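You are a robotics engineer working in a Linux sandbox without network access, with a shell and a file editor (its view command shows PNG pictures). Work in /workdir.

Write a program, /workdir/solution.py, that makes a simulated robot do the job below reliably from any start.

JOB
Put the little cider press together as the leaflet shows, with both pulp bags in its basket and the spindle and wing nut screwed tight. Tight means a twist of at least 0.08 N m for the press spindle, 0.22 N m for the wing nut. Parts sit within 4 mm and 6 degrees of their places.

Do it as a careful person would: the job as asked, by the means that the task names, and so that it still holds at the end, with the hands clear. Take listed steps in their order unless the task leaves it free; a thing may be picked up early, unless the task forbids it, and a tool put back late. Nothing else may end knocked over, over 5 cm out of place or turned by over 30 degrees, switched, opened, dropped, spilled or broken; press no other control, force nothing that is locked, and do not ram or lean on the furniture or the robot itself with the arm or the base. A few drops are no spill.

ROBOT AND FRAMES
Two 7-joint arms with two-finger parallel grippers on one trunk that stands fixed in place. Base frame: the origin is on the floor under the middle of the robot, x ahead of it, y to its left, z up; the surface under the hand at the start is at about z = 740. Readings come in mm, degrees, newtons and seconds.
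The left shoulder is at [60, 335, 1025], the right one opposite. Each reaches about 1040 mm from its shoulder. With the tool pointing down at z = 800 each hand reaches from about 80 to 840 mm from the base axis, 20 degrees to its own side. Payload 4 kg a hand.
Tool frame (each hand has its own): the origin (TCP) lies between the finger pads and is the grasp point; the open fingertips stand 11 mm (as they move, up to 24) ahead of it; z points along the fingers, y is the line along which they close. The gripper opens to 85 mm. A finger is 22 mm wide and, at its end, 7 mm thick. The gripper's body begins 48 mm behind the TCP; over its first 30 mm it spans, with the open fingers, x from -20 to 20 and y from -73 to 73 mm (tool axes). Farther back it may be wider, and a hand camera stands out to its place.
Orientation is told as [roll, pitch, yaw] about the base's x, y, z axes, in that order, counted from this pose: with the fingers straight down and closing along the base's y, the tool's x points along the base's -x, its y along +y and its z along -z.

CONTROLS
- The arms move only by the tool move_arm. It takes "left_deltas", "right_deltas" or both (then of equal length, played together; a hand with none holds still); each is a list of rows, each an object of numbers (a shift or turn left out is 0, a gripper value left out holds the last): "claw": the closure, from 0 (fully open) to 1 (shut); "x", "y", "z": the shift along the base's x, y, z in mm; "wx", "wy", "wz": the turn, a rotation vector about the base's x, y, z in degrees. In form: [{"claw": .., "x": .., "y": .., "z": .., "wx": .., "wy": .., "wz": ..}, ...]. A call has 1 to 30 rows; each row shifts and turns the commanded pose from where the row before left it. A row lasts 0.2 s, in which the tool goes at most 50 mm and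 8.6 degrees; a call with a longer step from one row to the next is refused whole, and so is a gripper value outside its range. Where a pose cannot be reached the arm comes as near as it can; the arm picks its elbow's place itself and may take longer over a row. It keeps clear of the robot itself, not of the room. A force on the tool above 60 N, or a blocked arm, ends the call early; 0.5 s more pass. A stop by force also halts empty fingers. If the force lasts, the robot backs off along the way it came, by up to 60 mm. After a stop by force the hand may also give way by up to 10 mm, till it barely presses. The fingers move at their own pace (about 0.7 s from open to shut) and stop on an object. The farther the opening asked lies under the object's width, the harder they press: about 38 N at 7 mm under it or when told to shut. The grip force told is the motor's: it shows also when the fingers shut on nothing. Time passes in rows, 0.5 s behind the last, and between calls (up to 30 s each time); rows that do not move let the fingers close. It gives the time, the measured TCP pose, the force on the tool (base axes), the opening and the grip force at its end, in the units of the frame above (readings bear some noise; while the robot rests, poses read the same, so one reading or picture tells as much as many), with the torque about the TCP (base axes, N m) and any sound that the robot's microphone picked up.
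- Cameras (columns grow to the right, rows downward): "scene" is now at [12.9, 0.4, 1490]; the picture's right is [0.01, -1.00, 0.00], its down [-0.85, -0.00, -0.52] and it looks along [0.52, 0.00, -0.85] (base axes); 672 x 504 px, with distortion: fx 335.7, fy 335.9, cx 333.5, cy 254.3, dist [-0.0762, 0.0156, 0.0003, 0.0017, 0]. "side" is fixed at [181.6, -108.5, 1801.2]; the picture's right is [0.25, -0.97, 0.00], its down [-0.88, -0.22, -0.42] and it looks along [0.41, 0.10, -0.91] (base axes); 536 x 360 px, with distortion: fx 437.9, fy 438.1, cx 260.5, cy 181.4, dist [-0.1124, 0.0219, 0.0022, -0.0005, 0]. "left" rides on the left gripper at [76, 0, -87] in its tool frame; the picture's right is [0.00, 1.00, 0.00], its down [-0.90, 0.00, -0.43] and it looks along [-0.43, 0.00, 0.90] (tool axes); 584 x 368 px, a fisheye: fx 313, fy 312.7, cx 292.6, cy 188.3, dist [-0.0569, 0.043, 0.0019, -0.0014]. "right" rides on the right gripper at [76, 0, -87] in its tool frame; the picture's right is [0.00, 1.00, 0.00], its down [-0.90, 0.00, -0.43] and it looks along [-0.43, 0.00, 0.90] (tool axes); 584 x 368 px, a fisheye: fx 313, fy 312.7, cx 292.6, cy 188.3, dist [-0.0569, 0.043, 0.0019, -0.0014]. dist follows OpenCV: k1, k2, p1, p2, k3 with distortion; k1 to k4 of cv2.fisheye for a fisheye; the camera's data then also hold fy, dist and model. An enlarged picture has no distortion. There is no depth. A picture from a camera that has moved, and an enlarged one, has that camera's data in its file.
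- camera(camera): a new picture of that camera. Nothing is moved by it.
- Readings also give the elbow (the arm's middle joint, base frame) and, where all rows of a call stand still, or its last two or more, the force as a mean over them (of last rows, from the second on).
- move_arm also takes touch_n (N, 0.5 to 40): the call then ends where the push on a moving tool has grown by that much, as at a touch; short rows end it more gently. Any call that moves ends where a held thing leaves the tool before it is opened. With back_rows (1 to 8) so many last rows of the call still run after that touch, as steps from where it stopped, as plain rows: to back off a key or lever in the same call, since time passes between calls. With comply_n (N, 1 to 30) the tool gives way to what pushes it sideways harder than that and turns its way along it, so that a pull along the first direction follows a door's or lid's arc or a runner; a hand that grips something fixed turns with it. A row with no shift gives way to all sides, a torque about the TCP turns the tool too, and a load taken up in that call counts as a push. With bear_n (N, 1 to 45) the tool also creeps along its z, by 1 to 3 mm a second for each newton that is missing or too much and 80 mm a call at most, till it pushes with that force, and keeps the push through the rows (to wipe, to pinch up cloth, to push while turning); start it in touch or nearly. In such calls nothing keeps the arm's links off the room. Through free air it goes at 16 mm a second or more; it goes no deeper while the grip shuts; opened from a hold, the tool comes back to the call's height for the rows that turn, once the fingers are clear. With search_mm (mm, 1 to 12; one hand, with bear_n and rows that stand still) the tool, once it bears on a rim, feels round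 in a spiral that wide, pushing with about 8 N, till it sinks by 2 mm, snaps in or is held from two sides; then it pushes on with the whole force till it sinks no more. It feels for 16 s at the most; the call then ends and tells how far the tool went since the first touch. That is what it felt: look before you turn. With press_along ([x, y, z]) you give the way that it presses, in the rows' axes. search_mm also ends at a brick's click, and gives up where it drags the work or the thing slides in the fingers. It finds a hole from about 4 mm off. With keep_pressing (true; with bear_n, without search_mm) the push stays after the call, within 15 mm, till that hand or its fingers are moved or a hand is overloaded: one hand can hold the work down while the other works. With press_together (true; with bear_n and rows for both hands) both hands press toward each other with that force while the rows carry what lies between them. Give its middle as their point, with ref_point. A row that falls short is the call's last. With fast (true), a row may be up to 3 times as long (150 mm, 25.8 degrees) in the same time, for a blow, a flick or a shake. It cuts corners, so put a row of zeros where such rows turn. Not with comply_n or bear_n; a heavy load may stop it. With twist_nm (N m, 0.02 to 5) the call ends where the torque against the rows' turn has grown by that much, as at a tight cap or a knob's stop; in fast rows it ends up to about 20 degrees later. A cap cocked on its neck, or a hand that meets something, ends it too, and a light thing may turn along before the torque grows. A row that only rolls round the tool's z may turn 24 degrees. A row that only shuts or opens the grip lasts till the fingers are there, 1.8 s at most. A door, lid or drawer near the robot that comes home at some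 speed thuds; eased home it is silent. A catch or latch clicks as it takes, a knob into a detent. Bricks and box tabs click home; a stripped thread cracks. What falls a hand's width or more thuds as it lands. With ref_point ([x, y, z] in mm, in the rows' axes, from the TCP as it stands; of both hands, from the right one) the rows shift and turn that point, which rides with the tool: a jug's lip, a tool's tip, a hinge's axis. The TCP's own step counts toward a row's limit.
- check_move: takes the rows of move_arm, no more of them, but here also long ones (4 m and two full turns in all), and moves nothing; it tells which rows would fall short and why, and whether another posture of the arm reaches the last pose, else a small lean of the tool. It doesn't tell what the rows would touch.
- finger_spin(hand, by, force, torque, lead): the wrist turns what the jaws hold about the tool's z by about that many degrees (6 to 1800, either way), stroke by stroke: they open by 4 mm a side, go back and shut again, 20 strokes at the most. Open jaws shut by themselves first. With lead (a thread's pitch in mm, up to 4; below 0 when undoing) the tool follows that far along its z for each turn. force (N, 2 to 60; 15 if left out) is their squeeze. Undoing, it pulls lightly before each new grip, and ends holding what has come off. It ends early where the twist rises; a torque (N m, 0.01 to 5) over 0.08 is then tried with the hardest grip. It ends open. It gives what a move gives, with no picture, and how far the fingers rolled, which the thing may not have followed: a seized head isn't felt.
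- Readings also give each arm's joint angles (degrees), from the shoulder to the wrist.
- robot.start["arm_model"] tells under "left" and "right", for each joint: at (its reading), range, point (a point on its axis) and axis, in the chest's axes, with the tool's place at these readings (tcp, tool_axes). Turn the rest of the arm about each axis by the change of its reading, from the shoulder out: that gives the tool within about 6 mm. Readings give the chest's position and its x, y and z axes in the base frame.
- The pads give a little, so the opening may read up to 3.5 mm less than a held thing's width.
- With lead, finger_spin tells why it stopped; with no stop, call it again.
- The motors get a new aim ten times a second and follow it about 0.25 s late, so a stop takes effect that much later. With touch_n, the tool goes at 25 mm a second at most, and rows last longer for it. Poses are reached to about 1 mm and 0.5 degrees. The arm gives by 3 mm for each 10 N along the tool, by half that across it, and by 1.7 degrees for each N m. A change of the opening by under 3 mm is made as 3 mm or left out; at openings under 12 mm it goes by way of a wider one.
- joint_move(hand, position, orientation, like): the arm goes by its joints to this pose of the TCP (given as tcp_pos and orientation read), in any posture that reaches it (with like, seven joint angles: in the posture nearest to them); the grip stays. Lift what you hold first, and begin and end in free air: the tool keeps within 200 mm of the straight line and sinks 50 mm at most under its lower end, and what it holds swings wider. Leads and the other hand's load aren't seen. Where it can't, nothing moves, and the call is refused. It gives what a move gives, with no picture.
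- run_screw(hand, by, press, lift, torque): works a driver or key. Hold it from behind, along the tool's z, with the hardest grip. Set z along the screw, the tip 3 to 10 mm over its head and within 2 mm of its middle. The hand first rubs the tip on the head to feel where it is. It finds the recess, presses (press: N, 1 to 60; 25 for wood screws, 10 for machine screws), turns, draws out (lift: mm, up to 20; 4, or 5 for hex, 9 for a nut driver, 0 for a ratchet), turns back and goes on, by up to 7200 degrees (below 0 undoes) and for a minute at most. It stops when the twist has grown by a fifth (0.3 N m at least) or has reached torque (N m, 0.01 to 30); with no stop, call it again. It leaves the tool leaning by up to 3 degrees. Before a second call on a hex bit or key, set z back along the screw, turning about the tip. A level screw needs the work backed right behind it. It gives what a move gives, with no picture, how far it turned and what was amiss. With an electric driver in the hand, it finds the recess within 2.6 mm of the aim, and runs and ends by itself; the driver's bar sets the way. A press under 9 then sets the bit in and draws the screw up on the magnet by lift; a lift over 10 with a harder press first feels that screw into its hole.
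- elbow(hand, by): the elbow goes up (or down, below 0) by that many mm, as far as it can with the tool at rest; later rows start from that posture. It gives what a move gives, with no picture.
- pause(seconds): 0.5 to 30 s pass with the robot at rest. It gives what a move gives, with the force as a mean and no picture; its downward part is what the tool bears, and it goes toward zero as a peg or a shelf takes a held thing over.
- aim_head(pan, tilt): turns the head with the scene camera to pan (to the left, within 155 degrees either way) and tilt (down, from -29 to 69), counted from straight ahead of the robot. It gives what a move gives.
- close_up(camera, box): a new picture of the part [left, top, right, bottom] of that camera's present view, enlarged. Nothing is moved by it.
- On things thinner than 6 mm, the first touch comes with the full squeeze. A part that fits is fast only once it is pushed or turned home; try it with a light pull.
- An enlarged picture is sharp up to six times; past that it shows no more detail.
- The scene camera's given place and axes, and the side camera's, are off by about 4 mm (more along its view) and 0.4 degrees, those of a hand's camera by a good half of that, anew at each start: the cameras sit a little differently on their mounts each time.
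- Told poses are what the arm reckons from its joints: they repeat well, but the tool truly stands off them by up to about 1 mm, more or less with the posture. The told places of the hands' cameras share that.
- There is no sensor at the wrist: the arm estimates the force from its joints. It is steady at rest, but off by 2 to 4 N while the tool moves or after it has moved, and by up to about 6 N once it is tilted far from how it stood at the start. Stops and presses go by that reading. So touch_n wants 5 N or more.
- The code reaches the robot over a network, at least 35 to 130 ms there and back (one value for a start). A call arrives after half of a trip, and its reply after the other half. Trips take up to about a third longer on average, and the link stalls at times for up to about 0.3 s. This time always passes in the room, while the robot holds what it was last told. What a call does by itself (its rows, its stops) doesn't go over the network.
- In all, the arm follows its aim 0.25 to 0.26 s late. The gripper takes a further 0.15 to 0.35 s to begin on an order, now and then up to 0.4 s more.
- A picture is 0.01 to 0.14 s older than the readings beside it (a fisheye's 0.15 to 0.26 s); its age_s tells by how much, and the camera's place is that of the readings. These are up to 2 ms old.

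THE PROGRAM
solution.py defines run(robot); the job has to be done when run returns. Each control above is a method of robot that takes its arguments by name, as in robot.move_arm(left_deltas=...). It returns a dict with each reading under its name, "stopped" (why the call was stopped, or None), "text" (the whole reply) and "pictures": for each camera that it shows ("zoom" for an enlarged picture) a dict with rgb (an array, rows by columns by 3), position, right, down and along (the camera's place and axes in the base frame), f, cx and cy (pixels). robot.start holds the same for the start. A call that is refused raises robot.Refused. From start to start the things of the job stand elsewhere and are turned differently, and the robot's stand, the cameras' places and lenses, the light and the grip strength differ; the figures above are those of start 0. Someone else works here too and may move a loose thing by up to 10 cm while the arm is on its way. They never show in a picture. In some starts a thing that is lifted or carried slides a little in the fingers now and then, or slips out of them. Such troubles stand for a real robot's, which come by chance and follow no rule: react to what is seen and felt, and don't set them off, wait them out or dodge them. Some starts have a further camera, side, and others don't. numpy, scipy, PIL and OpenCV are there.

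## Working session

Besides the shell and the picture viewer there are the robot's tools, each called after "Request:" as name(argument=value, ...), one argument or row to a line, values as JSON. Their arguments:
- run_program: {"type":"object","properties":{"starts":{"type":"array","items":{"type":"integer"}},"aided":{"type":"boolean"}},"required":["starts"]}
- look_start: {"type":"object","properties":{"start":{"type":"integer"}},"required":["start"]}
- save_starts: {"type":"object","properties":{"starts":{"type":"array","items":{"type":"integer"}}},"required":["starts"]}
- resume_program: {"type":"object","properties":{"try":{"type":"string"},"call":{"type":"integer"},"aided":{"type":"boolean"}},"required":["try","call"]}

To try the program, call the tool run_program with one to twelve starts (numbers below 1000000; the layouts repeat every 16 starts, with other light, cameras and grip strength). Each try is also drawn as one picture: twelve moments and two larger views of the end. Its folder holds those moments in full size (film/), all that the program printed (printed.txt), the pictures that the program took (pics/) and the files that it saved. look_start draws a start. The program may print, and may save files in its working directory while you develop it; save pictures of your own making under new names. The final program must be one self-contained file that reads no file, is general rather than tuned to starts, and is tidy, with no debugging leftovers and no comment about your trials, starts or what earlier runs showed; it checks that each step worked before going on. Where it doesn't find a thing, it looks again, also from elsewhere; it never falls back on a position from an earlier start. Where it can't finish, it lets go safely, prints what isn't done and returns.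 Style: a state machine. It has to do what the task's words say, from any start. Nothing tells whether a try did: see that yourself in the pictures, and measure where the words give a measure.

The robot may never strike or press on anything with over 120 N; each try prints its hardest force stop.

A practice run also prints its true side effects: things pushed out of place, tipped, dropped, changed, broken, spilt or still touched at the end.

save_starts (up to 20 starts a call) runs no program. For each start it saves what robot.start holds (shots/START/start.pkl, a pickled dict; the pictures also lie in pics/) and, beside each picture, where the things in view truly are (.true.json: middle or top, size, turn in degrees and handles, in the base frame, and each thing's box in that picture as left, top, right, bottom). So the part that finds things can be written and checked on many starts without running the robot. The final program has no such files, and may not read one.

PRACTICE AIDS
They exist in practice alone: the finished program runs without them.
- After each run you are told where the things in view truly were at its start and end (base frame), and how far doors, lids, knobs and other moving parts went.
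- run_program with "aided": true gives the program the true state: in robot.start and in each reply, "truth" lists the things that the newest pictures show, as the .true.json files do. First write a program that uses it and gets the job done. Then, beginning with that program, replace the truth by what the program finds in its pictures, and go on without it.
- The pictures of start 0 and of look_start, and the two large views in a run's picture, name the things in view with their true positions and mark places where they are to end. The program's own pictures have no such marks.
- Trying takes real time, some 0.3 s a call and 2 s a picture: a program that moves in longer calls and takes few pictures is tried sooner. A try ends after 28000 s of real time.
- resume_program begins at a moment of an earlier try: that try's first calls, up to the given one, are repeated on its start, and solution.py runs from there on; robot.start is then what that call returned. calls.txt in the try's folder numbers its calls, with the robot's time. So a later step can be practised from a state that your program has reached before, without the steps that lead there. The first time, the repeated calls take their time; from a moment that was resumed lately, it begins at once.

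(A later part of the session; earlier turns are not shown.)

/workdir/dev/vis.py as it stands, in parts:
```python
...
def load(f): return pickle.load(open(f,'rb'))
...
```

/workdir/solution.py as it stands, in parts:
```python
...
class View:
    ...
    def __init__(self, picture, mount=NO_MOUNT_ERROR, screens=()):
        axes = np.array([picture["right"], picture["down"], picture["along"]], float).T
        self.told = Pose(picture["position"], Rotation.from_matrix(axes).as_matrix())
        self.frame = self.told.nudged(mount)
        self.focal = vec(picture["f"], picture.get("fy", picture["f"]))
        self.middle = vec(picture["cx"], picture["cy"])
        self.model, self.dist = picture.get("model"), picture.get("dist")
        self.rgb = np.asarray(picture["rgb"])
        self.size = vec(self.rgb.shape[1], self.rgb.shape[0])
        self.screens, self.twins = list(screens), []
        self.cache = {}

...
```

Request:
run_program(
  starts=[140,141,142,143,144,145,146,147,148,149,150,151],
)

```text
start 140: the program ran to its end; ended at 1388 s after 781 calls; force stops 0; side effects: none; picture: runs/051_start140/film.png
truly, at the start (base frame, mm): cider press pan middle [468.0, 181.0, 767.0], turned 71.0 degrees; oak stave middle [416.0, 535.0, 805.0], turned -90.0 degrees; oak stave middle [416.0, 485.0, 805.0], turned -90.0 degrees; oak stave middle [416.0, 435.0, 805.0], turned -90.0 degrees; oak stave middle [416.0, 385.0, 805.0], turned -90.0 degrees; oak stave middle [471.0, 535.0, 805.0], turned -90.0 degrees; oak stave middle [471.0, 485.0, 805.0], turned -90.0 degrees; oak stave middle [471.0, 435.0, 805.0], turned -90.0 degrees; oak stave middle [471.0, 385.0, 805.0], turned -90.0 degrees; basket hoop middle [628.0, 512.0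, 749.0], turned 108.0 degrees; pulp bag middle [656.0, 49.0, 792.0], turned -151.0 degrees; half round board middle [512.0, -16.0, 753.0], turned 40.0 degrees; pressing block middle [693.0, -104.0, 752.0], turned -75.0 degrees; pulp bag middle [398.0, -17.0, 792.0], turned -9.0 degrees; half round board middle [663.0, 204.0, 753.0], turned 143.0 degrees; pressing block middle [510.0, -150.0, 752.0], turned -42.0 degrees
truly, at the end (base frame, mm): cider press pan middle [468.0, 181.0, 767.0], turned 71.0 degrees; oak stave middle [498.0, 149.0, 835.0], turned -132.0 degrees; oak stave middle [402.0, 181.0, 835.0], turned -87.0 degrees; oak stave middle [453.0, 239.0, 835.0], turned -177.0 degrees; oak stave middle [493.0, 226.0, 835.0], turned -42.0 degrees; oak stave middle [511.0, 188.0, 835.0], turned -87.0 degrees; oak stave middle [415.0, 221.0, 835.0], turned -132.0 degrees; oak stave middle [420.0, 143.0, 835.0], turned -41.0 degrees; oak stave middle [459.0, 130.0, 835.0], turned -177.0 degrees; basket hoop middle [456.0, 186.0, 887.0], turned 87.0 degrees; pulp bag middle [449.0, 161.0, 828.0], turned -108.0 degrees; half round board middle [464.0, 208.0, 893.0], turned 71.0 degrees; pressing block middle [436.0, 192.0, 904.0], turned -109.0 degrees; pulp bag middle [465.0, 210.0, 828.0], turned 69.0 degrees; half round board middle [449.0, 161.0, 893.0], turned -109.0 degrees; pressing block middle [477.0, 177.0, 904.0], turned -109.0 degrees
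The press is put together.

start 141: the program ran to its end; ended at 1549 s after 835 calls; force stops 0; side effects: none; picture: runs/051_start141/film.png
truly, at the start (base frame, mm): cider press pan middle [568.0, 43.0, 767.0], turned -89.0 degrees; oak stave middle [466.0, 385.0, 805.0], turned -90.0 degrees; oak stave middle [466.0, 335.0, 805.0], turned -90.0 degrees; oak stave middle [466.0, 285.0, 805.0], turned -90.0 degrees; oak stave middle [466.0, 235.0, 805.0], turned -90.0 degrees; oak stave middle [521.0, 385.0, 805.0], turned -90.0 degrees; oak stave middle [521.0, 335.0, 805.0], turned -90.0 degrees; oak stave middle [521.0, 285.0, 805.0], turned -90.0 degrees; oak stave middle [521.0, 235.0, 805.0], turned -90.0 degrees; basket hoop middle [679.0, 418.0, 749.0], turned 20.0 degrees; pulp bag middle [560.0, -149.0, 792.0], turned 156.0 degrees; half round board middle [420.0, -23.0, 753.0], turned -180.0 degrees; pressing block middle [490.0, -121.0, 752.0], turned -106.0 degrees; pulp bag middle [641.0, -229.0, 792.0], turned 179.0 degrees; half round board middle [402.0, 96.0, 753.0], turned 175.0 degrees; pressing block middle [738.0, -293.0, 752.0], turned -33.0 degrees
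truly, at the end (base frame, mm): cider press pan middle [568.0, 43.0, 767.0], turned -89.0 degrees; oak stave middle [631.0, 66.0, 835.0], turned -65.0 degrees; oak stave middle [532.0, 84.0, 840.0], turned -114.0 degrees; oak stave middle [600.0, 93.0, 835.0], turned -21.0 degrees; oak stave middle [632.0, 23.0, 835.0], turned -111.0 degrees; oak stave middle [560.0, -8.0, 835.0], turned -21.0 degrees; oak stave middle [559.0, 92.0, 835.0], turned -156.0 degrees; oak stave middle [531.0, 21.0, 835.0], turned -66.0 degrees; oak stave middle [603.0, -7.0, 835.0], turned -156.0 degrees; basket hoop middle [583.0, 40.0, 888.0], turned -14.0 degrees; pulp bag middle [580.0, 71.0, 828.0], turned 90.0 degrees; half round board middle [581.0, 18.0, 893.0], turned -91.0 degrees; pressing block middle [479.0, -118.0, 752.0], turned -107.0 degrees; pulp bag middle [582.0, 18.0, 828.0], turned -88.0 degrees; half round board middle [582.0, 64.0, 899.0], turned 91.0 degrees; pressing block middle [738.0, -293.0, 752.0], turned -33.0 degrees
Trouble while the robot puts the part into its seat: the stave has left the fingers.
Trouble while the robot puts the part into its seat: the pulp bag has left the fingers.
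Trouble while the robot takes the part: the pulp bag is not where it was seen.
Trouble while the robot takes the part: the fingers met something beside the pulp bag.
Trouble while the robot puts the part into its seat: the pan is not to be made out where it was.
Trouble while the robot puts the part into its seat: the board met something over its seat.
Trouble while the robot puts the part into its seat: the board met something over its seat.
Trouble while the robot puts the part into its seat: the board met something over its seat.
Trouble while the robot puts the part into its seat: the board met something over its seat.
Trouble while the robot puts the part into its seat: the board met something over its seat.
Trouble while the robot puts the part into its seat: the board met something over its seat.
Trouble while the robot puts the part into its seat: the board met something over its seat.
Trouble while the robot puts the part into its seat: the board met something over its seat.
Not done: a board is missing, a block is missing, a block is missing, a washer is missing, a wing nut is missing.

start 142: the program ran to its end; ended at 1585 s after 893 calls; force stops 0; side effects: none; picture: runs/051_start142/film.png
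truly, at the start (base frame, mm): cider press pan middle [596.0, 66.0, 767.0], turned -83.0 degrees; oak stave middle [516.0, 385.0, 805.0], turned -90.0 degrees; oak stave middle [516.0, 335.0, 805.0], turned -90.0 degrees; oak stave middle [516.0, 285.0, 805.0], turned -90.0 degrees; oak stave middle [516.0, 235.0, 805.0], turned -90.0 degrees; oak stave middle [571.0, 385.0, 805.0], turned -90.0 degrees; oak stave middle [571.0, 335.0, 805.0], turned -90.0 degrees; oak stave middle [571.0, 285.0, 805.0], turned -90.0 degrees; oak stave middle [571.0, 235.0, 805.0], turned -90.0 degrees; basket hoop middle [757.0, 449.0, 749.0], turned 97.0 degrees; pulp bag middle [794.0, 40.0, 792.0], turned 32.0 degrees; half round board middle [541.0, -124.0, 753.0], turned -69.0 degrees; pressing block middle [797.0, -162.0, 752.0], turned 17.0 degrees; pulp bag middle [736.0, -299.0, 792.0], turned -18.0 degrees; half round board middle [582.0, -223.0, 753.0], turned -94.0 degrees; pressing block middle [742.0, -66.0, 752.0], turned -88.0 degrees
truly, at the end (base frame, mm): cider press pan middle [596.0, 66.0, 767.0], turned -83.0 degrees; oak stave middle [656.0, 95.0, 835.0], turned -60.0 degrees; oak stave middle [581.0, 115.0, 835.0], turned -150.0 degrees; oak stave middle [622.0, 120.0, 835.0], turned -15.0 degrees; oak stave middle [661.0, 53.0, 835.0], turned -105.0 degrees; oak stave middle [594.0, 14.0, 835.0], turned 165.0 degrees; oak stave middle [555.0, 81.0, 835.0], turned -105.0 degrees; oak stave middle [560.0, 40.0, 835.0], turned -60.0 degrees; oak stave middle [636.0, 20.0, 835.0], turned -150.0 degrees; basket hoop middle [607.0, 67.0, 887.0], turned 105.0 degrees; pulp bag middle [604.0, 92.0, 828.0], turned 97.0 degrees; half round board middle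 [611.0, 44.0, 893.0], turned -82.0 degrees; pressing block middle [629.0, 70.0, 904.0], turned 98.0 degrees; pulp bag middle [612.0, 43.0, 828.0], turned -82.0 degrees; half round board middle [604.0, 92.0, 893.0], turned 97.0 degrees; pressing block middle [587.0, 64.0, 904.0], turned -83.0 degrees
The press is put together.

start 143: the program ran to its end; ended at 1605 s after 923 calls; force stops 0; side effects: none; picture: runs/051_start143/film.png
truly, at the start (base frame, mm): cider press pan middle [496.0, 189.0, 767.0], turned -1.0 degrees; oak stave middle [466.0, 485.0, 805.0], turned -90.0 degrees; oak stave middle [466.0, 435.0, 805.0], turned -90.0 degrees; oak stave middle [466.0, 385.0, 805.0], turned -90.0 degrees; oak stave middle [466.0, 335.0, 805.0], turned -90.0 degrees; oak stave middle [521.0, 485.0, 805.0], turned -90.0 degrees; oak stave middle [521.0, 435.0, 805.0], turned -90.0 degrees; oak stave middle [521.0, 385.0, 805.0], turned -90.0 degrees; oak stave middle [521.0, 335.0, 805.0], turned -90.0 degrees; basket hoop middle [671.0, 477.0, 749.0], turned 26.0 degrees; pulp bag middle [653.0, -107.0, 792.0], turned 166.0 degrees; half round board middle [699.0, 138.0, 753.0], turned 83.0 degrees; pressing block middle [587.0, -198.0, 752.0], turned 121.0 degrees; pulp bag middle [453.0, -183.0, 792.0], turned -147.0 degrees; half round board middle [644.0, -310.0, 753.0], turned -106.0 degrees; pressing block middle [553.0, 14.0, 752.0], turned -25.0 degrees
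truly, at the end (base frame, mm): cider press pan middle [496.0, 189.0, 767.0], turned -1.0 degrees; oak stave middle [547.0, 179.0, 835.0], turned -113.0 degrees; oak stave middle [445.0, 181.0, 835.0], turned -68.0 degrees; oak stave middle [476.0, 252.0, 835.0], turned -158.0 degrees; oak stave middle [518.0, 251.0, 835.0], turned -23.0 degrees; oak stave middle [548.0, 221.0, 835.0], turned -69.0 degrees; oak stave middle [446.0, 223.0, 835.0], turned -113.0 degrees; oak stave middle [475.0, 150.0, 835.0], turned -23.0 degrees; oak stave middle [516.0, 150.0, 835.0], turned -158.0 degrees; basket hoop middle [496.0, 201.0, 888.0], turned 47.0 degrees; pulp bag middle [471.0, 201.0, 828.0], turned -178.0 degrees; half round board middle [521.0, 200.0, 893.0], turned -1.0 degrees; pressing block middle [498.0, 223.0, 904.0], turned 179.0 degrees; pulp bag middle [521.0, 200.0, 828.0], turned -1.0 degrees; half round board middle [471.0, 202.0, 893.0], turned 179.0 degrees; pressing block middle [497.0, 181.0, 904.0], turned -1.0 degrees
Trouble while the robot puts the part into its seat: the hoop has left the fingers.
Trouble while the robot sets the part down within the builder's reach: the board has left the fingers.
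Trouble while the robot takes the part: the fingers did not get the board.
Trouble while the robot sets the part down within the builder's reach: the wing nut has left the fingers.
Trouble while the robot takes the part: the wing nut is not where it was seen.
Trouble while the robot looks for a missing thing with the hands' cameras: no wing nut is to be seen.
Trouble while the robot takes the part: the wing nut is not where it was seen.
Trouble while the robot looks for a missing thing with the hands' cameras: no wing nut is to be seen.
Trouble while the robot takes the part: the wing nut is not where it was seen.
Trouble while the robot looks for a missing thing with the hands' cameras: no wing nut is to be seen.
Trouble while the robot takes the part: the wing nut is not where it was seen.
Trouble while the robot looks for a missing thing with the hands' cameras: no wing nut is to be seen.
Not done: a wing nut is missing.

start 144: the program ran to its end; ended at 1680 s after 938 calls; force stops 0; side effects: none; picture: runs/051_start144/film.png
truly, at the start (base frame, mm): cider press pan middle [533.0, -9.0, 767.0], turned -172.0 degrees; oak stave middle [466.0, 335.0, 805.0], turned -90.0 degrees; oak stave middle [466.0, 285.0, 805.0], turned -90.0 degrees; oak stave middle [466.0, 235.0, 805.0], turned -90.0 degrees; oak stave middle [466.0, 185.0, 805.0], turned -90.0 degrees; oak stave middle [521.0, 335.0, 805.0], turned -90.0 degrees; oak stave middle [521.0, 285.0, 805.0], turned -90.0 degrees; oak stave middle [521.0, 235.0, 805.0], turned -90.0 degrees; oak stave middle [521.0, 185.0, 805.0], turned -90.0 degrees; basket hoop middle [703.0, 282.0, 749.0], turned 2.0 degrees; pulp bag middle [735.0, -206.0, 792.0], turned -134.0 degrees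; half round board middle [675.0, -489.0, 753.0], turned -102.0 degrees; pressing block middle [785.0, -353.0, 752.0], turned 101.0 degrees; pulp bag middle [732.0, -28.0, 792.0], turned -151.0 degrees; half round board middle [452.0, -209.0, 753.0], turned -155.0 degrees; pressing block middle [600.0, -198.0, 752.0], turned 102.0 degrees
truly, at the end (base frame, mm): cider press pan middle [533.0, -9.0, 767.0], turned -172.0 degrees; oak stave middle [482.0, -7.0, 835.0], turned -104.0 degrees; oak stave middle [548.0, 32.0, 835.0], turned 166.0 degrees; oak stave middle [582.0, 8.0, 835.0], turned -59.0 degrees; oak stave middle [588.0, -34.0, 835.0], turned -104.0 degrees; oak stave middle [507.0, 27.0, 835.0], turned -149.0 degrees; oak stave middle [488.0, -49.0, 835.0], turned -59.0 degrees; oak stave middle [521.0, -74.0, 835.0], turned 166.0 degrees; oak stave middle [563.0, -68.0, 835.0], turned -149.0 degrees; basket hoop middle [535.0, -20.0, 887.0], turned -20.0 degrees; pulp bag middle [560.0, -18.0, 828.0], turned 8.0 degrees; half round board middle [509.0, -26.0, 893.0], turned -172.0 degrees; pressing block middle [532.0, 0.0, 904.0], turned 8.0 degrees; pulp bag middle [508.0, -25.0, 828.0], turned -172.0 degrees; half round board middle [558.0, -18.0, 893.0], turned 8.0 degrees; pressing block middle [537.0, -43.0, 904.0], turned -172.0 degrees
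Trouble while the robot takes the part: the block is not where it was seen.
The press is put together.

start 145: the program ran to its end; ended at 1485 s after 845 calls; force stops 0; side effects: none; picture: runs/051_start145/film.png
truly, at the start (base frame, mm): cider press pan middle [501.0, 170.0, 767.0], turned -92.0 degrees; oak stave middle [416.0, 485.0, 805.0], turned -90.0 degrees; oak stave middle [416.0, 435.0, 805.0], turned -90.0 degrees; oak stave middle [416.0, 385.0, 805.0], turned -90.0 degrees; oak stave middle [416.0, 335.0, 805.0], turned -90.0 degrees; oak stave middle [471.0, 485.0, 805.0], turned -90.0 degrees; oak stave middle [471.0, 435.0, 805.0], turned -90.0 degrees; oak stave middle [471.0, 385.0, 805.0], turned -90.0 degrees; oak stave middle [471.0, 335.0, 805.0], turned -90.0 degrees; basket hoop middle [658.0, 445.0, 749.0], turned 171.0 degrees; pulp bag middle [662.0, 91.0, 792.0], turned 8.0 degrees; half round board middle [597.0, -298.0, 753.0], turned 49.0 degrees; pressing block middle [448.0, -201.0, 752.0], turned 91.0 degrees; pulp bag middle [638.0, -57.0, 792.0], turned 150.0 degrees; half round board middle [501.0, 17.0, 753.0], turned -79.0 degrees; pressing block middle [402.0, -11.0, 752.0], turned 76.0 degrees
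truly, at the end (base frame, mm): cider press pan middle [501.0, 170.0, 767.0], turned -92.0 degrees; oak stave middle [563.0, 148.0, 835.0], turned -114.0 degrees; oak stave middle [463.0, 151.0, 835.0], turned -69.0 degrees; oak stave middle [494.0, 221.0, 835.0], turned -159.0 degrees; oak stave middle [536.0, 220.0, 835.0], turned -24.0 degrees; oak stave middle [564.0, 189.0, 835.0], turned -69.0 degrees; oak stave middle [463.0, 192.0, 835.0], turned -114.0 degrees; oak stave middle [491.0, 120.0, 835.0], turned -24.0 degrees; oak stave middle [533.0, 119.0, 835.0], turned -159.0 degrees; basket hoop middle [515.0, 172.0, 888.0], turned 170.0 degrees; pulp bag middle [511.0, 145.0, 828.0], turned -93.0 degrees; half round board middle [515.0, 194.0, 893.0], turned 88.0 degrees; pressing block middle [494.0, 172.0, 904.0], turned 88.0 degrees; pulp bag middle [515.0, 195.0, 828.0], turned 88.0 degrees; half round board middle [513.0, 145.0, 893.0], turned -92.0 degrees; pressing block middle [537.0, 169.0, 904.0], turned 88.0 degrees
The press is put together.

start 146: the program ran to its end; ended at 1641 s after 917 calls; force stops 0; side effects: none; picture: runs/051_start146/film.png
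truly, at the start (base frame, mm): cider press pan middle [701.0, 79.0, 767.0], turned 82.0 degrees; oak stave middle [516.0, 385.0, 805.0], turned -90.0 degrees; oak stave middle [516.0, 335.0, 805.0], turned -90.0 degrees; oak stave middle [516.0, 285.0, 805.0], turned -90.0 degrees; oak stave middle [516.0, 235.0, 805.0], turned -90.0 degrees; oak stave middle [571.0, 385.0, 805.0], turned -90.0 degrees; oak stave middle [571.0, 335.0, 805.0], turned -90.0 degrees; oak stave middle [571.0, 285.0, 805.0], turned -90.0 degrees; oak stave middle [571.0, 235.0, 805.0], turned -90.0 degrees; basket hoop middle [695.0, 393.0, 749.0], turned -97.0 degrees; pulp bag middle [834.0, -113.0, 792.0], turned 175.0 degrees; half round board middle [721.0, -110.0, 753.0], turned -72.0 degrees; pressing block middle [715.0, -342.0, 752.0], turned 45.0 degrees; pulp bag middle [704.0, -425.0, 792.0], turned -73.0 degrees; half round board middle [530.0, -320.0, 753.0], turned 65.0 degrees; pressing block middle [639.0, -182.0, 752.0], turned 84.0 degrees
truly, at the end (base frame, mm): cider press pan middle [658.0, 86.0, 767.0], turned 82.0 degrees; oak stave middle [592.0, 74.0, 835.0], turned -75.0 degrees; oak stave middle [632.0, 140.0, 835.0], turned -165.0 degrees; oak stave middle [659.0, 34.0, 835.0], turned -165.0 degrees; oak stave middle [693.0, 59.0, 835.0], turned -121.0 degrees; oak stave middle [598.0, 115.0, 835.0], turned -120.0 degrees; oak stave middle [618.0, 40.0, 835.0], turned -30.0 degrees; oak stave middle [674.0, 135.0, 835.0], turned -31.0 degrees; oak stave middle [699.0, 101.0, 835.0], turned -75.0 degrees; basket hoop middle [646.0, 87.0, 887.0], turned -107.0 degrees; pulp bag middle [650.0, 113.0, 828.0], turned 79.0 degrees; half round board middle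 [650.0, 112.0, 893.0], turned 82.0 degrees; pressing block middle [667.0, 84.0, 904.0], turned 82.0 degrees; pulp bag middle [643.0, 63.0, 828.0], turned -98.0 degrees; half round board middle [643.0, 63.0, 893.0], turned -98.0 degrees; pressing block middle [626.0, 90.0, 904.0], turned 81.0 degrees
Trouble while the robot takes the part: the fingers did not get the block.
The press is put together.

start 147: the program ran to its end; ended at 1586 s after 875 calls; force stops 0; side effects: none; picture: runs/051_start147/film.png
truly, at the start (base frame, mm): cider press pan middle [501.0, 101.0, 767.0], turned 165.0 degrees; oak stave middle [416.0, 435.0, 805.0], turned -90.0 degrees; oak stave middle [416.0, 385.0, 805.0], turned -90.0 degrees; oak stave middle [416.0, 335.0, 805.0], turned -90.0 degrees; oak stave middle [416.0, 285.0, 805.0], turned -90.0 degrees; oak stave middle [471.0, 435.0, 805.0], turned -90.0 degrees; oak stave middle [471.0, 385.0, 805.0], turned -90.0 degrees; oak stave middle [471.0, 335.0, 805.0], turned -90.0 degrees; oak stave middle [471.0, 285.0, 805.0], turned -90.0 degrees; basket hoop middle [626.0, 478.0, 749.0], turned 7.0 degrees; pulp bag middle [783.0, -140.0, 792.0], turned 146.0 degrees; half round board middle [421.0, -377.0, 753.0], turned 80.0 degrees; pressing block middle [693.0, -288.0, 752.0], turned 68.0 degrees; pulp bag middle [649.0, -117.0, 792.0], turned -29.0 degrees; half round board middle [470.0, -273.0, 753.0], turned -135.0 degrees; pressing block middle [598.0, -300.0, 752.0], turned -55.0 degrees
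truly, at the end (base frame, mm): cider press pan middle [501.0, 101.0, 767.0], turned 165.0 degrees; oak stave middle [542.0, 57.0, 835.0], turned -127.0 degrees; oak stave middle [443.0, 83.0, 835.0], turned -82.0 degrees; oak stave middle [490.0, 144.0, 835.0], turned -172.0 degrees; oak stave middle [505.0, 35.0, 835.0], turned -172.0 degrees; oak stave middle [552.0, 97.0, 835.0], turned -82.0 degrees; oak stave middle [454.0, 123.0, 835.0], turned -127.0 degrees; oak stave middle [465.0, 46.0, 835.0], turned -37.0 degrees; oak stave middle [531.0, 133.0, 835.0], turned -37.0 degrees; basket hoop middle [497.0, 90.0, 888.0], turned -36.0 degrees; pulp bag middle [474.0, 98.0, 828.0], turned 166.0 degrees; half round board middle [474.0, 97.0, 893.0], turned 165.0 degrees; pressing block middle [493.0, 70.0, 904.0], turned -15.0 degrees; pulp bag middle [523.0, 85.0, 828.0], turned -13.0 degrees; half round board middle [520.0, 84.0, 893.0], turned -15.0 degrees; pressing block middle [505.0, 112.0, 904.0], turned -15.0 degrees
The press is put together.

start 148: the program ran to its end; ended at 1585 s after 868 calls; force stops 0; side effects: none; picture: runs/051_start148/film.png
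truly, at the start (base frame, mm): cider press pan middle [517.0, 124.0, 767.0], turned -175.0 degrees; oak stave middle [366.0, 435.0, 805.0], turned -90.0 degrees; oak stave middle [366.0, 385.0, 805.0], turned -90.0 degrees; oak stave middle [366.0, 335.0, 805.0], turned -90.0 degrees; oak stave middle [366.0, 285.0, 805.0], turned -90.0 degrees; oak stave middle [421.0, 435.0, 805.0], turned -90.0 degrees; oak stave middle [421.0, 385.0, 805.0], turned -90.0 degrees; oak stave middle [421.0, 335.0, 805.0], turned -90.0 degrees; oak stave middle [421.0, 285.0, 805.0], turned -90.0 degrees; basket hoop middle [641.0, 461.0, 749.0], turned 65.0 degrees; pulp bag middle [536.0, -80.0, 792.0], turned -20.0 degrees; half round board middle [339.0, -59.0, 753.0], turned -92.0 degrees; pressing block middle [365.0, 34.0, 752.0], turned 87.0 degrees; pulp bag middle [629.0, -382.0, 792.0], turned -69.0 degrees; half round board middle [357.0, -177.0, 753.0], turned -92.0 degrees; pressing block middle [491.0, -371.0, 752.0], turned -5.0 degrees
truly, at the end (base frame, mm): cider press pan middle [517.0, 124.0, 767.0], turned -175.0 degrees; oak stave middle [567.0, 137.0, 835.0], turned -63.0 degrees; oak stave middle [466.0, 128.0, 835.0], turned -108.0 degrees; oak stave middle [534.0, 164.0, 835.0], turned -18.0 degrees; oak stave middle [570.0, 95.0, 835.0], turned -107.0 degrees; oak stave middle [502.0, 59.0, 835.0], turned 162.0 degrees; oak stave middle [493.0, 160.0, 835.0], turned -152.0 degrees; oak stave middle [470.0, 87.0, 835.0], turned -63.0 degrees; oak stave middle [543.0, 63.0, 835.0], turned -153.0 degrees; basket hoop middle [520.0, 112.0, 888.0], turned 49.0 degrees; pulp bag middle [543.0, 114.0, 828.0], turned 5.0 degrees; half round board middle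 [495.0, 109.0, 893.0], turned -175.0 degrees; pressing block middle [520.0, 91.0, 904.0], turned -175.0 degrees; pulp bag middle [493.0, 109.0, 828.0], turned -174.0 degrees; half round board middle [542.0, 114.0, 893.0], turned 5.0 degrees; pressing block middle [517.0, 134.0, 904.0], turned 5.0 degrees
Trouble while the robot puts the part into its seat: the hoop has left the fingers.
Trouble while the robot puts the part into its seat: the spindle has left the fingers.
The press is put together.

start 149: the program ran to its end; ended at 1573 s after 856 calls; force stops 0; side effects: none; picture: runs/051_start149/film.png
truly, at the start (base frame, mm): cider press pan middle [485.0, 108.0, 767.0], turned -90.0 degrees; oak stave middle [366.0, 485.0, 805.0], turned -90.0 degrees; oak stave middle [366.0, 435.0, 805.0], turned -90.0 degrees; oak stave middle [366.0, 385.0, 805.0], turned -90.0 degrees; oak stave middle [366.0, 335.0, 805.0], turned -90.0 degrees; oak stave middle [421.0, 485.0, 805.0], turned -90.0 degrees; oak stave middle [421.0, 435.0, 805.0], turned -90.0 degrees; oak stave middle [421.0, 385.0, 805.0], turned -90.0 degrees; oak stave middle [421.0, 335.0, 805.0], turned -90.0 degrees; basket hoop middle [608.0, 456.0, 749.0], turned 94.0 degrees; pulp bag middle [571.0, -47.0, 792.0], turned 122.0 degrees; half round board middle [314.0, 166.0, 753.0], turned -6.0 degrees; pressing block middle [404.0, -135.0, 752.0], turned 99.0 degrees; pulp bag middle [441.0, -265.0, 792.0], turned -179.0 degrees; half round board middle [618.0, -341.0, 753.0], turned 15.0 degrees; pressing block middle [674.0, -91.0, 752.0], turned -55.0 degrees
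truly, at the end (base frame, mm): cider press pan middle [485.0, 108.0, 767.0], turned -90.0 degrees; oak stave middle [547.0, 129.0, 835.0], turned -67.0 degrees; oak stave middle [446.0, 129.0, 835.0], turned -112.0 degrees; oak stave middle [446.0, 87.0, 835.0], turned -67.0 degrees; oak stave middle [518.0, 57.0, 835.0], turned -157.0 degrees; oak stave middle [476.0, 57.0, 835.0], turned 158.0 degrees; oak stave middle [476.0, 158.0, 835.0], turned -157.0 degrees; oak stave middle [518.0, 159.0, 835.0], turned -22.0 degrees; oak stave middle [548.0, 87.0, 835.0], turned -112.0 degrees; basket hoop middle [497.0, 108.0, 887.0], turned 65.0 degrees; pulp bag middle [498.0, 83.0, 828.0], turned -89.0 degrees; half round board middle [497.0, 83.0, 893.0], turned -90.0 degrees; pressing block middle [518.0, 108.0, 904.0], turned 90.0 degrees; pulp bag middle [496.0, 133.0, 828.0], turned 89.0 degrees; half round board middle [498.0, 133.0, 893.0], turned 90.0 degrees; pressing block middle [476.0, 108.0, 904.0], turned -90.0 degrees
Trouble while the robot takes the part: the washer is not where it was seen.
The press is put together.

start 150: the program ran to its end; ended at 1383 s after 743 calls; force stops 0; side effects: none; picture: runs/051_start150/film.png
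truly, at the start (base frame, mm): cider press pan middle [604.0, 163.0, 767.0], turned 95.0 degrees; oak stave middle [465.0, 485.0, 805.0], turned -90.0 degrees; oak stave middle [465.0, 435.0, 805.0], turned -90.0 degrees; oak stave middle [465.0, 385.0, 805.0], turned -90.0 degrees; oak stave middle [465.0, 335.0, 805.0], turned -90.0 degrees; oak stave middle [520.0, 485.0, 805.0], turned -90.0 degrees; oak stave middle [520.0, 435.0, 805.0], turned -90.0 degrees; oak stave middle [520.0, 385.0, 805.0], turned -90.0 degrees; oak stave middle [520.0, 335.0, 805.0], turned -90.0 degrees; basket hoop middle [722.0, 420.0, 749.0], turned -98.0 degrees; pulp bag middle [740.0, -6.0, 792.0], turned 27.0 degrees; half round board middle [628.0, -57.0, 753.0], turned -123.0 degrees; pressing block middle [523.0, -20.0, 752.0], turned 97.0 degrees; pulp bag middle [466.0, -261.0, 792.0], turned -41.0 degrees; half round board middle [440.0, -77.0, 753.0], turned 90.0 degrees; pressing block middle [444.0, -146.0, 752.0], turned 21.0 degrees
truly, at the end (base frame, mm): cider press pan middle [604.0, 163.0, 767.0], turned 95.0 degrees; oak stave middle [642.0, 188.0, 835.0], turned -63.0 degrees; oak stave middle [541.0, 178.0, 835.0], turned -108.0 degrees; oak stave middle [545.0, 137.0, 835.0], turned -63.0 degrees; oak stave middle [617.0, 113.0, 835.0], turned -153.0 degrees; oak stave middle [576.0, 110.0, 835.0], turned 162.0 degrees; oak stave middle [567.0, 210.0, 835.0], turned -152.0 degrees; oak stave middle [609.0, 214.0, 835.0], turned -17.0 degrees; oak stave middle [644.0, 145.0, 835.0], turned -108.0 degrees; basket hoop middle [595.0, 163.0, 888.0], turned -123.0 degrees; pulp bag middle [588.0, 186.0, 828.0], turned 96.0 degrees; half round board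 middle [646.0, -29.0, 763.0], turned 57.0 degrees; pressing block middle [523.0, -20.0, 752.0], turned 97.0 degrees; pulp bag middle [594.0, 137.0, 828.0], turned -85.0 degrees; half round board middle [596.0, 139.0, 893.0], turned -84.0 degrees; pressing block middle [444.0, -146.0, 752.0], turned 21.0 degrees
Trouble while the robot puts the part into its seat: the board has left the fingers.
Trouble while the robot puts the part into its seat: the board met something over its seat.
Trouble while the robot puts the part into its seat: the board does not go into its seat.
Trouble while the robot puts the part into its seat: the board met something over its seat.
Trouble while the robot puts the part into its seat: the board met something over its seat.
Trouble while the robot puts the part into its seat: the board met something over its seat.
Trouble while the robot puts the part into its seat: the board met something over its seat.
Trouble while the robot puts the part into its seat: the board met something over its seat.
Trouble while the robot puts the part into its seat: the board met something over its seat.
Trouble while the robot puts the part into its seat: the board met something over its seat.
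Not done: a board is missing, a block is missing, a block is missing, a washer is missing, a wing nut is missing.

start 151: the program ran to its end; ended at 1730 s after 930 calls; force stops 0; side effects: none; picture: runs/051_start151/film.png
truly, at the start (base frame, mm): cider press pan middle [671.0, 78.0, 767.0], turned 1.0 degrees; oak stave middle [466.0, 385.0, 805.0], turned -90.0 degrees; oak stave middle [466.0, 335.0, 805.0], turned -90.0 degrees; oak stave middle [466.0, 285.0, 805.0], turned -90.0 degrees; oak stave middle [466.0, 235.0, 805.0], turned -90.0 degrees; oak stave middle [521.0, 385.0, 805.0], turned -90.0 degrees; oak stave middle [521.0, 335.0, 805.0], turned -90.0 degrees; oak stave middle [521.0, 285.0, 805.0], turned -90.0 degrees; oak stave middle [521.0, 235.0, 805.0], turned -90.0 degrees; basket hoop middle [658.0, 348.0, 749.0], turned 27.0 degrees; pulp bag middle [726.0, -123.0, 792.0], turned 116.0 degrees; half round board middle [484.0, -154.0, 753.0], turned -1.0 degrees; pressing block middle [656.0, -400.0, 752.0], turned 132.0 degrees; pulp bag middle [464.0, -335.0, 792.0], turned -176.0 degrees; half round board middle [464.0, -23.0, 753.0], turned 166.0 degrees; pressing block middle [715.0, -268.0, 752.0], turned 123.0 degrees
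truly, at the end (base frame, mm): cider press pan middle [643.0, 74.0, 767.0], turned 2.0 degrees; oak stave middle [693.0, 109.0, 835.0], turned -66.0 degrees; oak stave middle [592.0, 105.0, 835.0], turned -111.0 degrees; oak stave middle [663.0, 137.0, 835.0], turned -21.0 degrees; oak stave middle [694.0, 66.0, 835.0], turned -111.0 degrees; oak stave middle [624.0, 34.0, 835.0], turned -21.0 degrees; oak stave middle [620.0, 136.0, 835.0], turned -156.0 degrees; oak stave middle [593.0, 63.0, 835.0], turned -66.0 degrees; oak stave middle [665.0, 36.0, 835.0], turned -156.0 degrees; basket hoop middle [643.0, 86.0, 887.0], turned -2.0 degrees; pulp bag middle [618.0, 85.0, 828.0], turned -178.0 degrees; half round board middle [667.0, 86.0, 893.0], turned 2.0 degrees; pressing block middle [644.0, 64.0, 904.0], turned -179.0 degrees; pulp bag middle [668.0, 86.0, 828.0], turned 2.0 degrees; half round board middle [617.0, 84.0, 893.0], turned -179.0 degrees; pressing block middle [643.0, 107.0, 904.0], turned -178.0 degrees
Trouble while the robot takes the part: the block is not where it was seen.
The press is put together.
```

```bash
cd /workdir; cp solution.py /tmp/solution_run051.py; cp -r src /tmp/src_bak15; cat > /tmp/sheet.py <<'EOF'
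import sys,os,json,cv2,numpy as np
run,a,b,out=sys.argv[1],int(sys.argv[2]),int(sys.argv[3]),sys.argv[4]
d=f'/workdir/runs/{run}/pics/'; ims=[]
for f in sorted(os.listdir(d)):
    if f.endswith('_zoom.json') and a<=int(f.split('_')[0])<=b:
        j=json.load(open(d+f))
        if j['position'][2]>1400: continue
        im=cv2.imread(d+f[:-4]+'png'); s=300/max(im.shape[:2]); im=cv2.resize(im,None,fx=s,fy=s,interpolation=cv2.INTER_AREA)
        c=np.zeros((300,300,3),np.uint8); c[:im.shape[0],:im.shape[1]]=im[:300,:300]; cv2.putText(c,f.split('_')[0],(5,22),0,0.7,(0,255,255),2); ims.append(c)
ims=ims[:30]
while len(ims)%6: ims.append(ims[0]*0)
cv2.imwrite(out,np.vstack([np.hstack(ims[i:i+6]) for i in range(0,len(ims),6)]))
EOF
for r in 141 143 150; do echo $r $(ls runs/051_start$r/pics | grep scene.json | cut -d_ -f1) last $(ls runs/051_start$r/pics | sort -n | tail -1); done
```

```text
141 000 005 283 326 367 415 439 454 533 626 689 710 731 752 802 823 844 865 last 880_zoom.png
143 000 007 293 313 351 399 497 547 570 631 712 772 793 810 840 856 886 902 932 948 last 974_zoom.png
150 000 005 296 335 386 509 528 584 638 659 680 701 722 743 764 last 786_zoom.png
```

View /workdir/runs/051_start150/film.png

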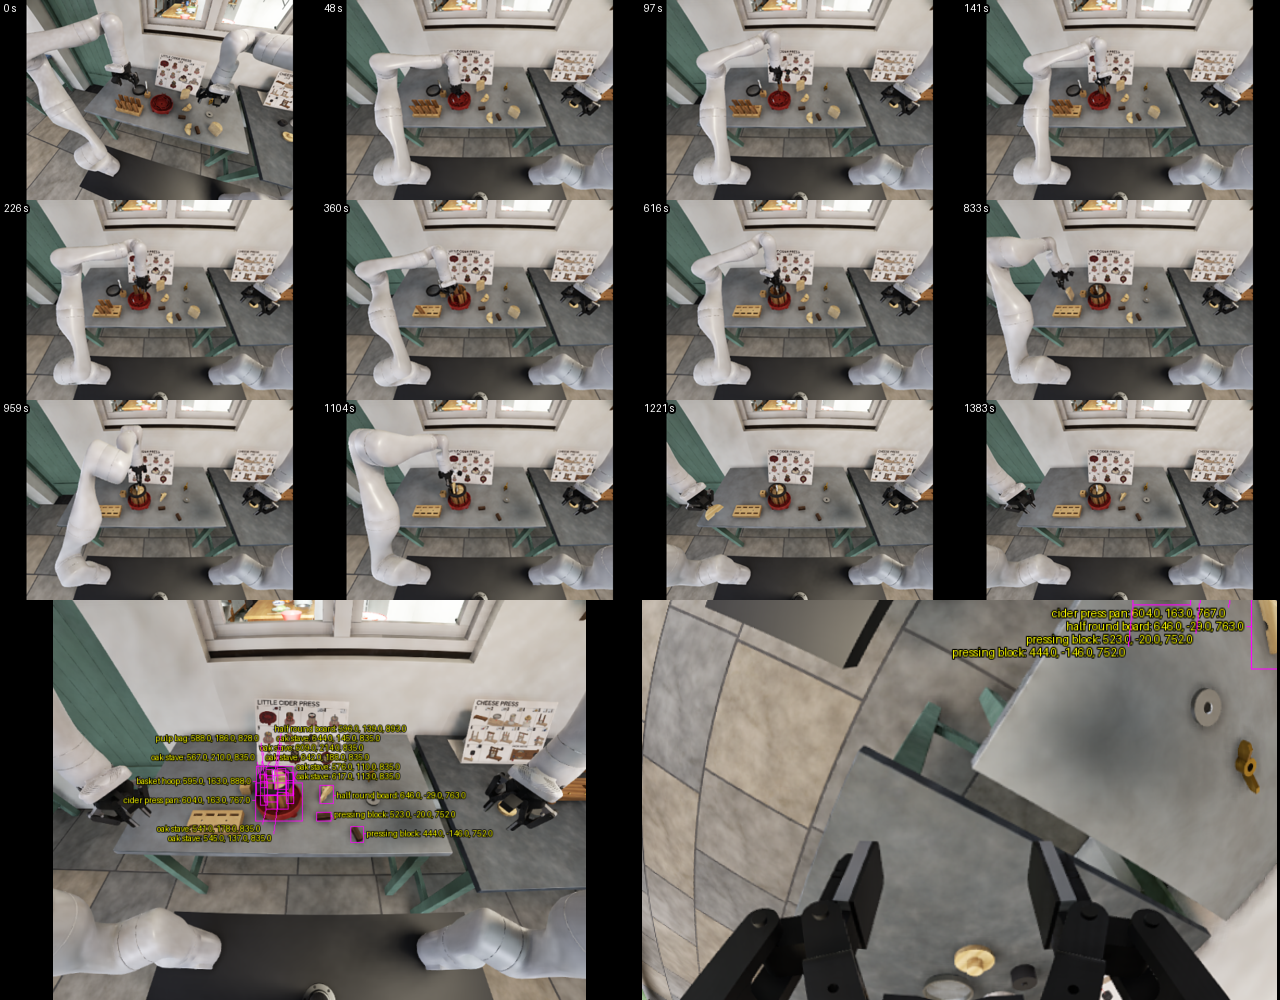

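```bash
cd /workdir; python3 /tmp/sheet.py 051_start150 510 682 /tmp/a.png; python3 /tmp/sheet.py 051_start141 627 735 /tmp/b.png; python3 /tmp/sheet.py 051_start143 772 842 /tmp/c.png; python3 /tmp/sheet.py 051_start141 150 330 /tmp/d.png; grep -n "def match_load" -A20 src/e_search.py
```

```text
166:def match_load(view, kind, hold, pushed):
167-    """A held part's pose in the tool's frame, from the pose that it had there before."""
168-    pads = Pose.at(z=10)
169-    down = view.tool.R.T @ -UP
170-
171-    def attempt(start, slide, tilt):
172-        guess = start.turned_about(pads.p, (0, tilt, 0)).shifted(slide * unit(down * [1, 0, 1]))
173-        pose, share = fit(view, kind.shape, view.tool * guess, (0.7, 0.2, 1, 0.2, 0.3 + 0.7 * bool(tilt), 0.3),
174-                          (2, 1.2, 0.7), view.tool * pads, unseen=0.7, swell=0.5)
175-        return view.tool.inverse() * pose, share - 0.04 * bool(slide) - 0.06 * bool(tilt)
176-
177-    found, share = best(attempt(hold, slide, 0) for slide in range(0, 28, 2))
178-    if pushed or share < 0.7 or kind is BAG:
179-        tilted = [attempt(start, slide, tilt) for start in (hold, found) for slide in (0, -3)
180-                  for tilt in (-16, -13, *range(-10, 11, 2), 13, 16)]
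181-        found, share = best([(found, share)] + tilted)
182-    # Its rounded edges make a bag seem a little nearer to the camera than it is.
183-    return found.shifted(vec(-0.9, 0, 0)) if kind is BAG else found
184-
185-
186-def match_seated(view, kind, place, axis):
```

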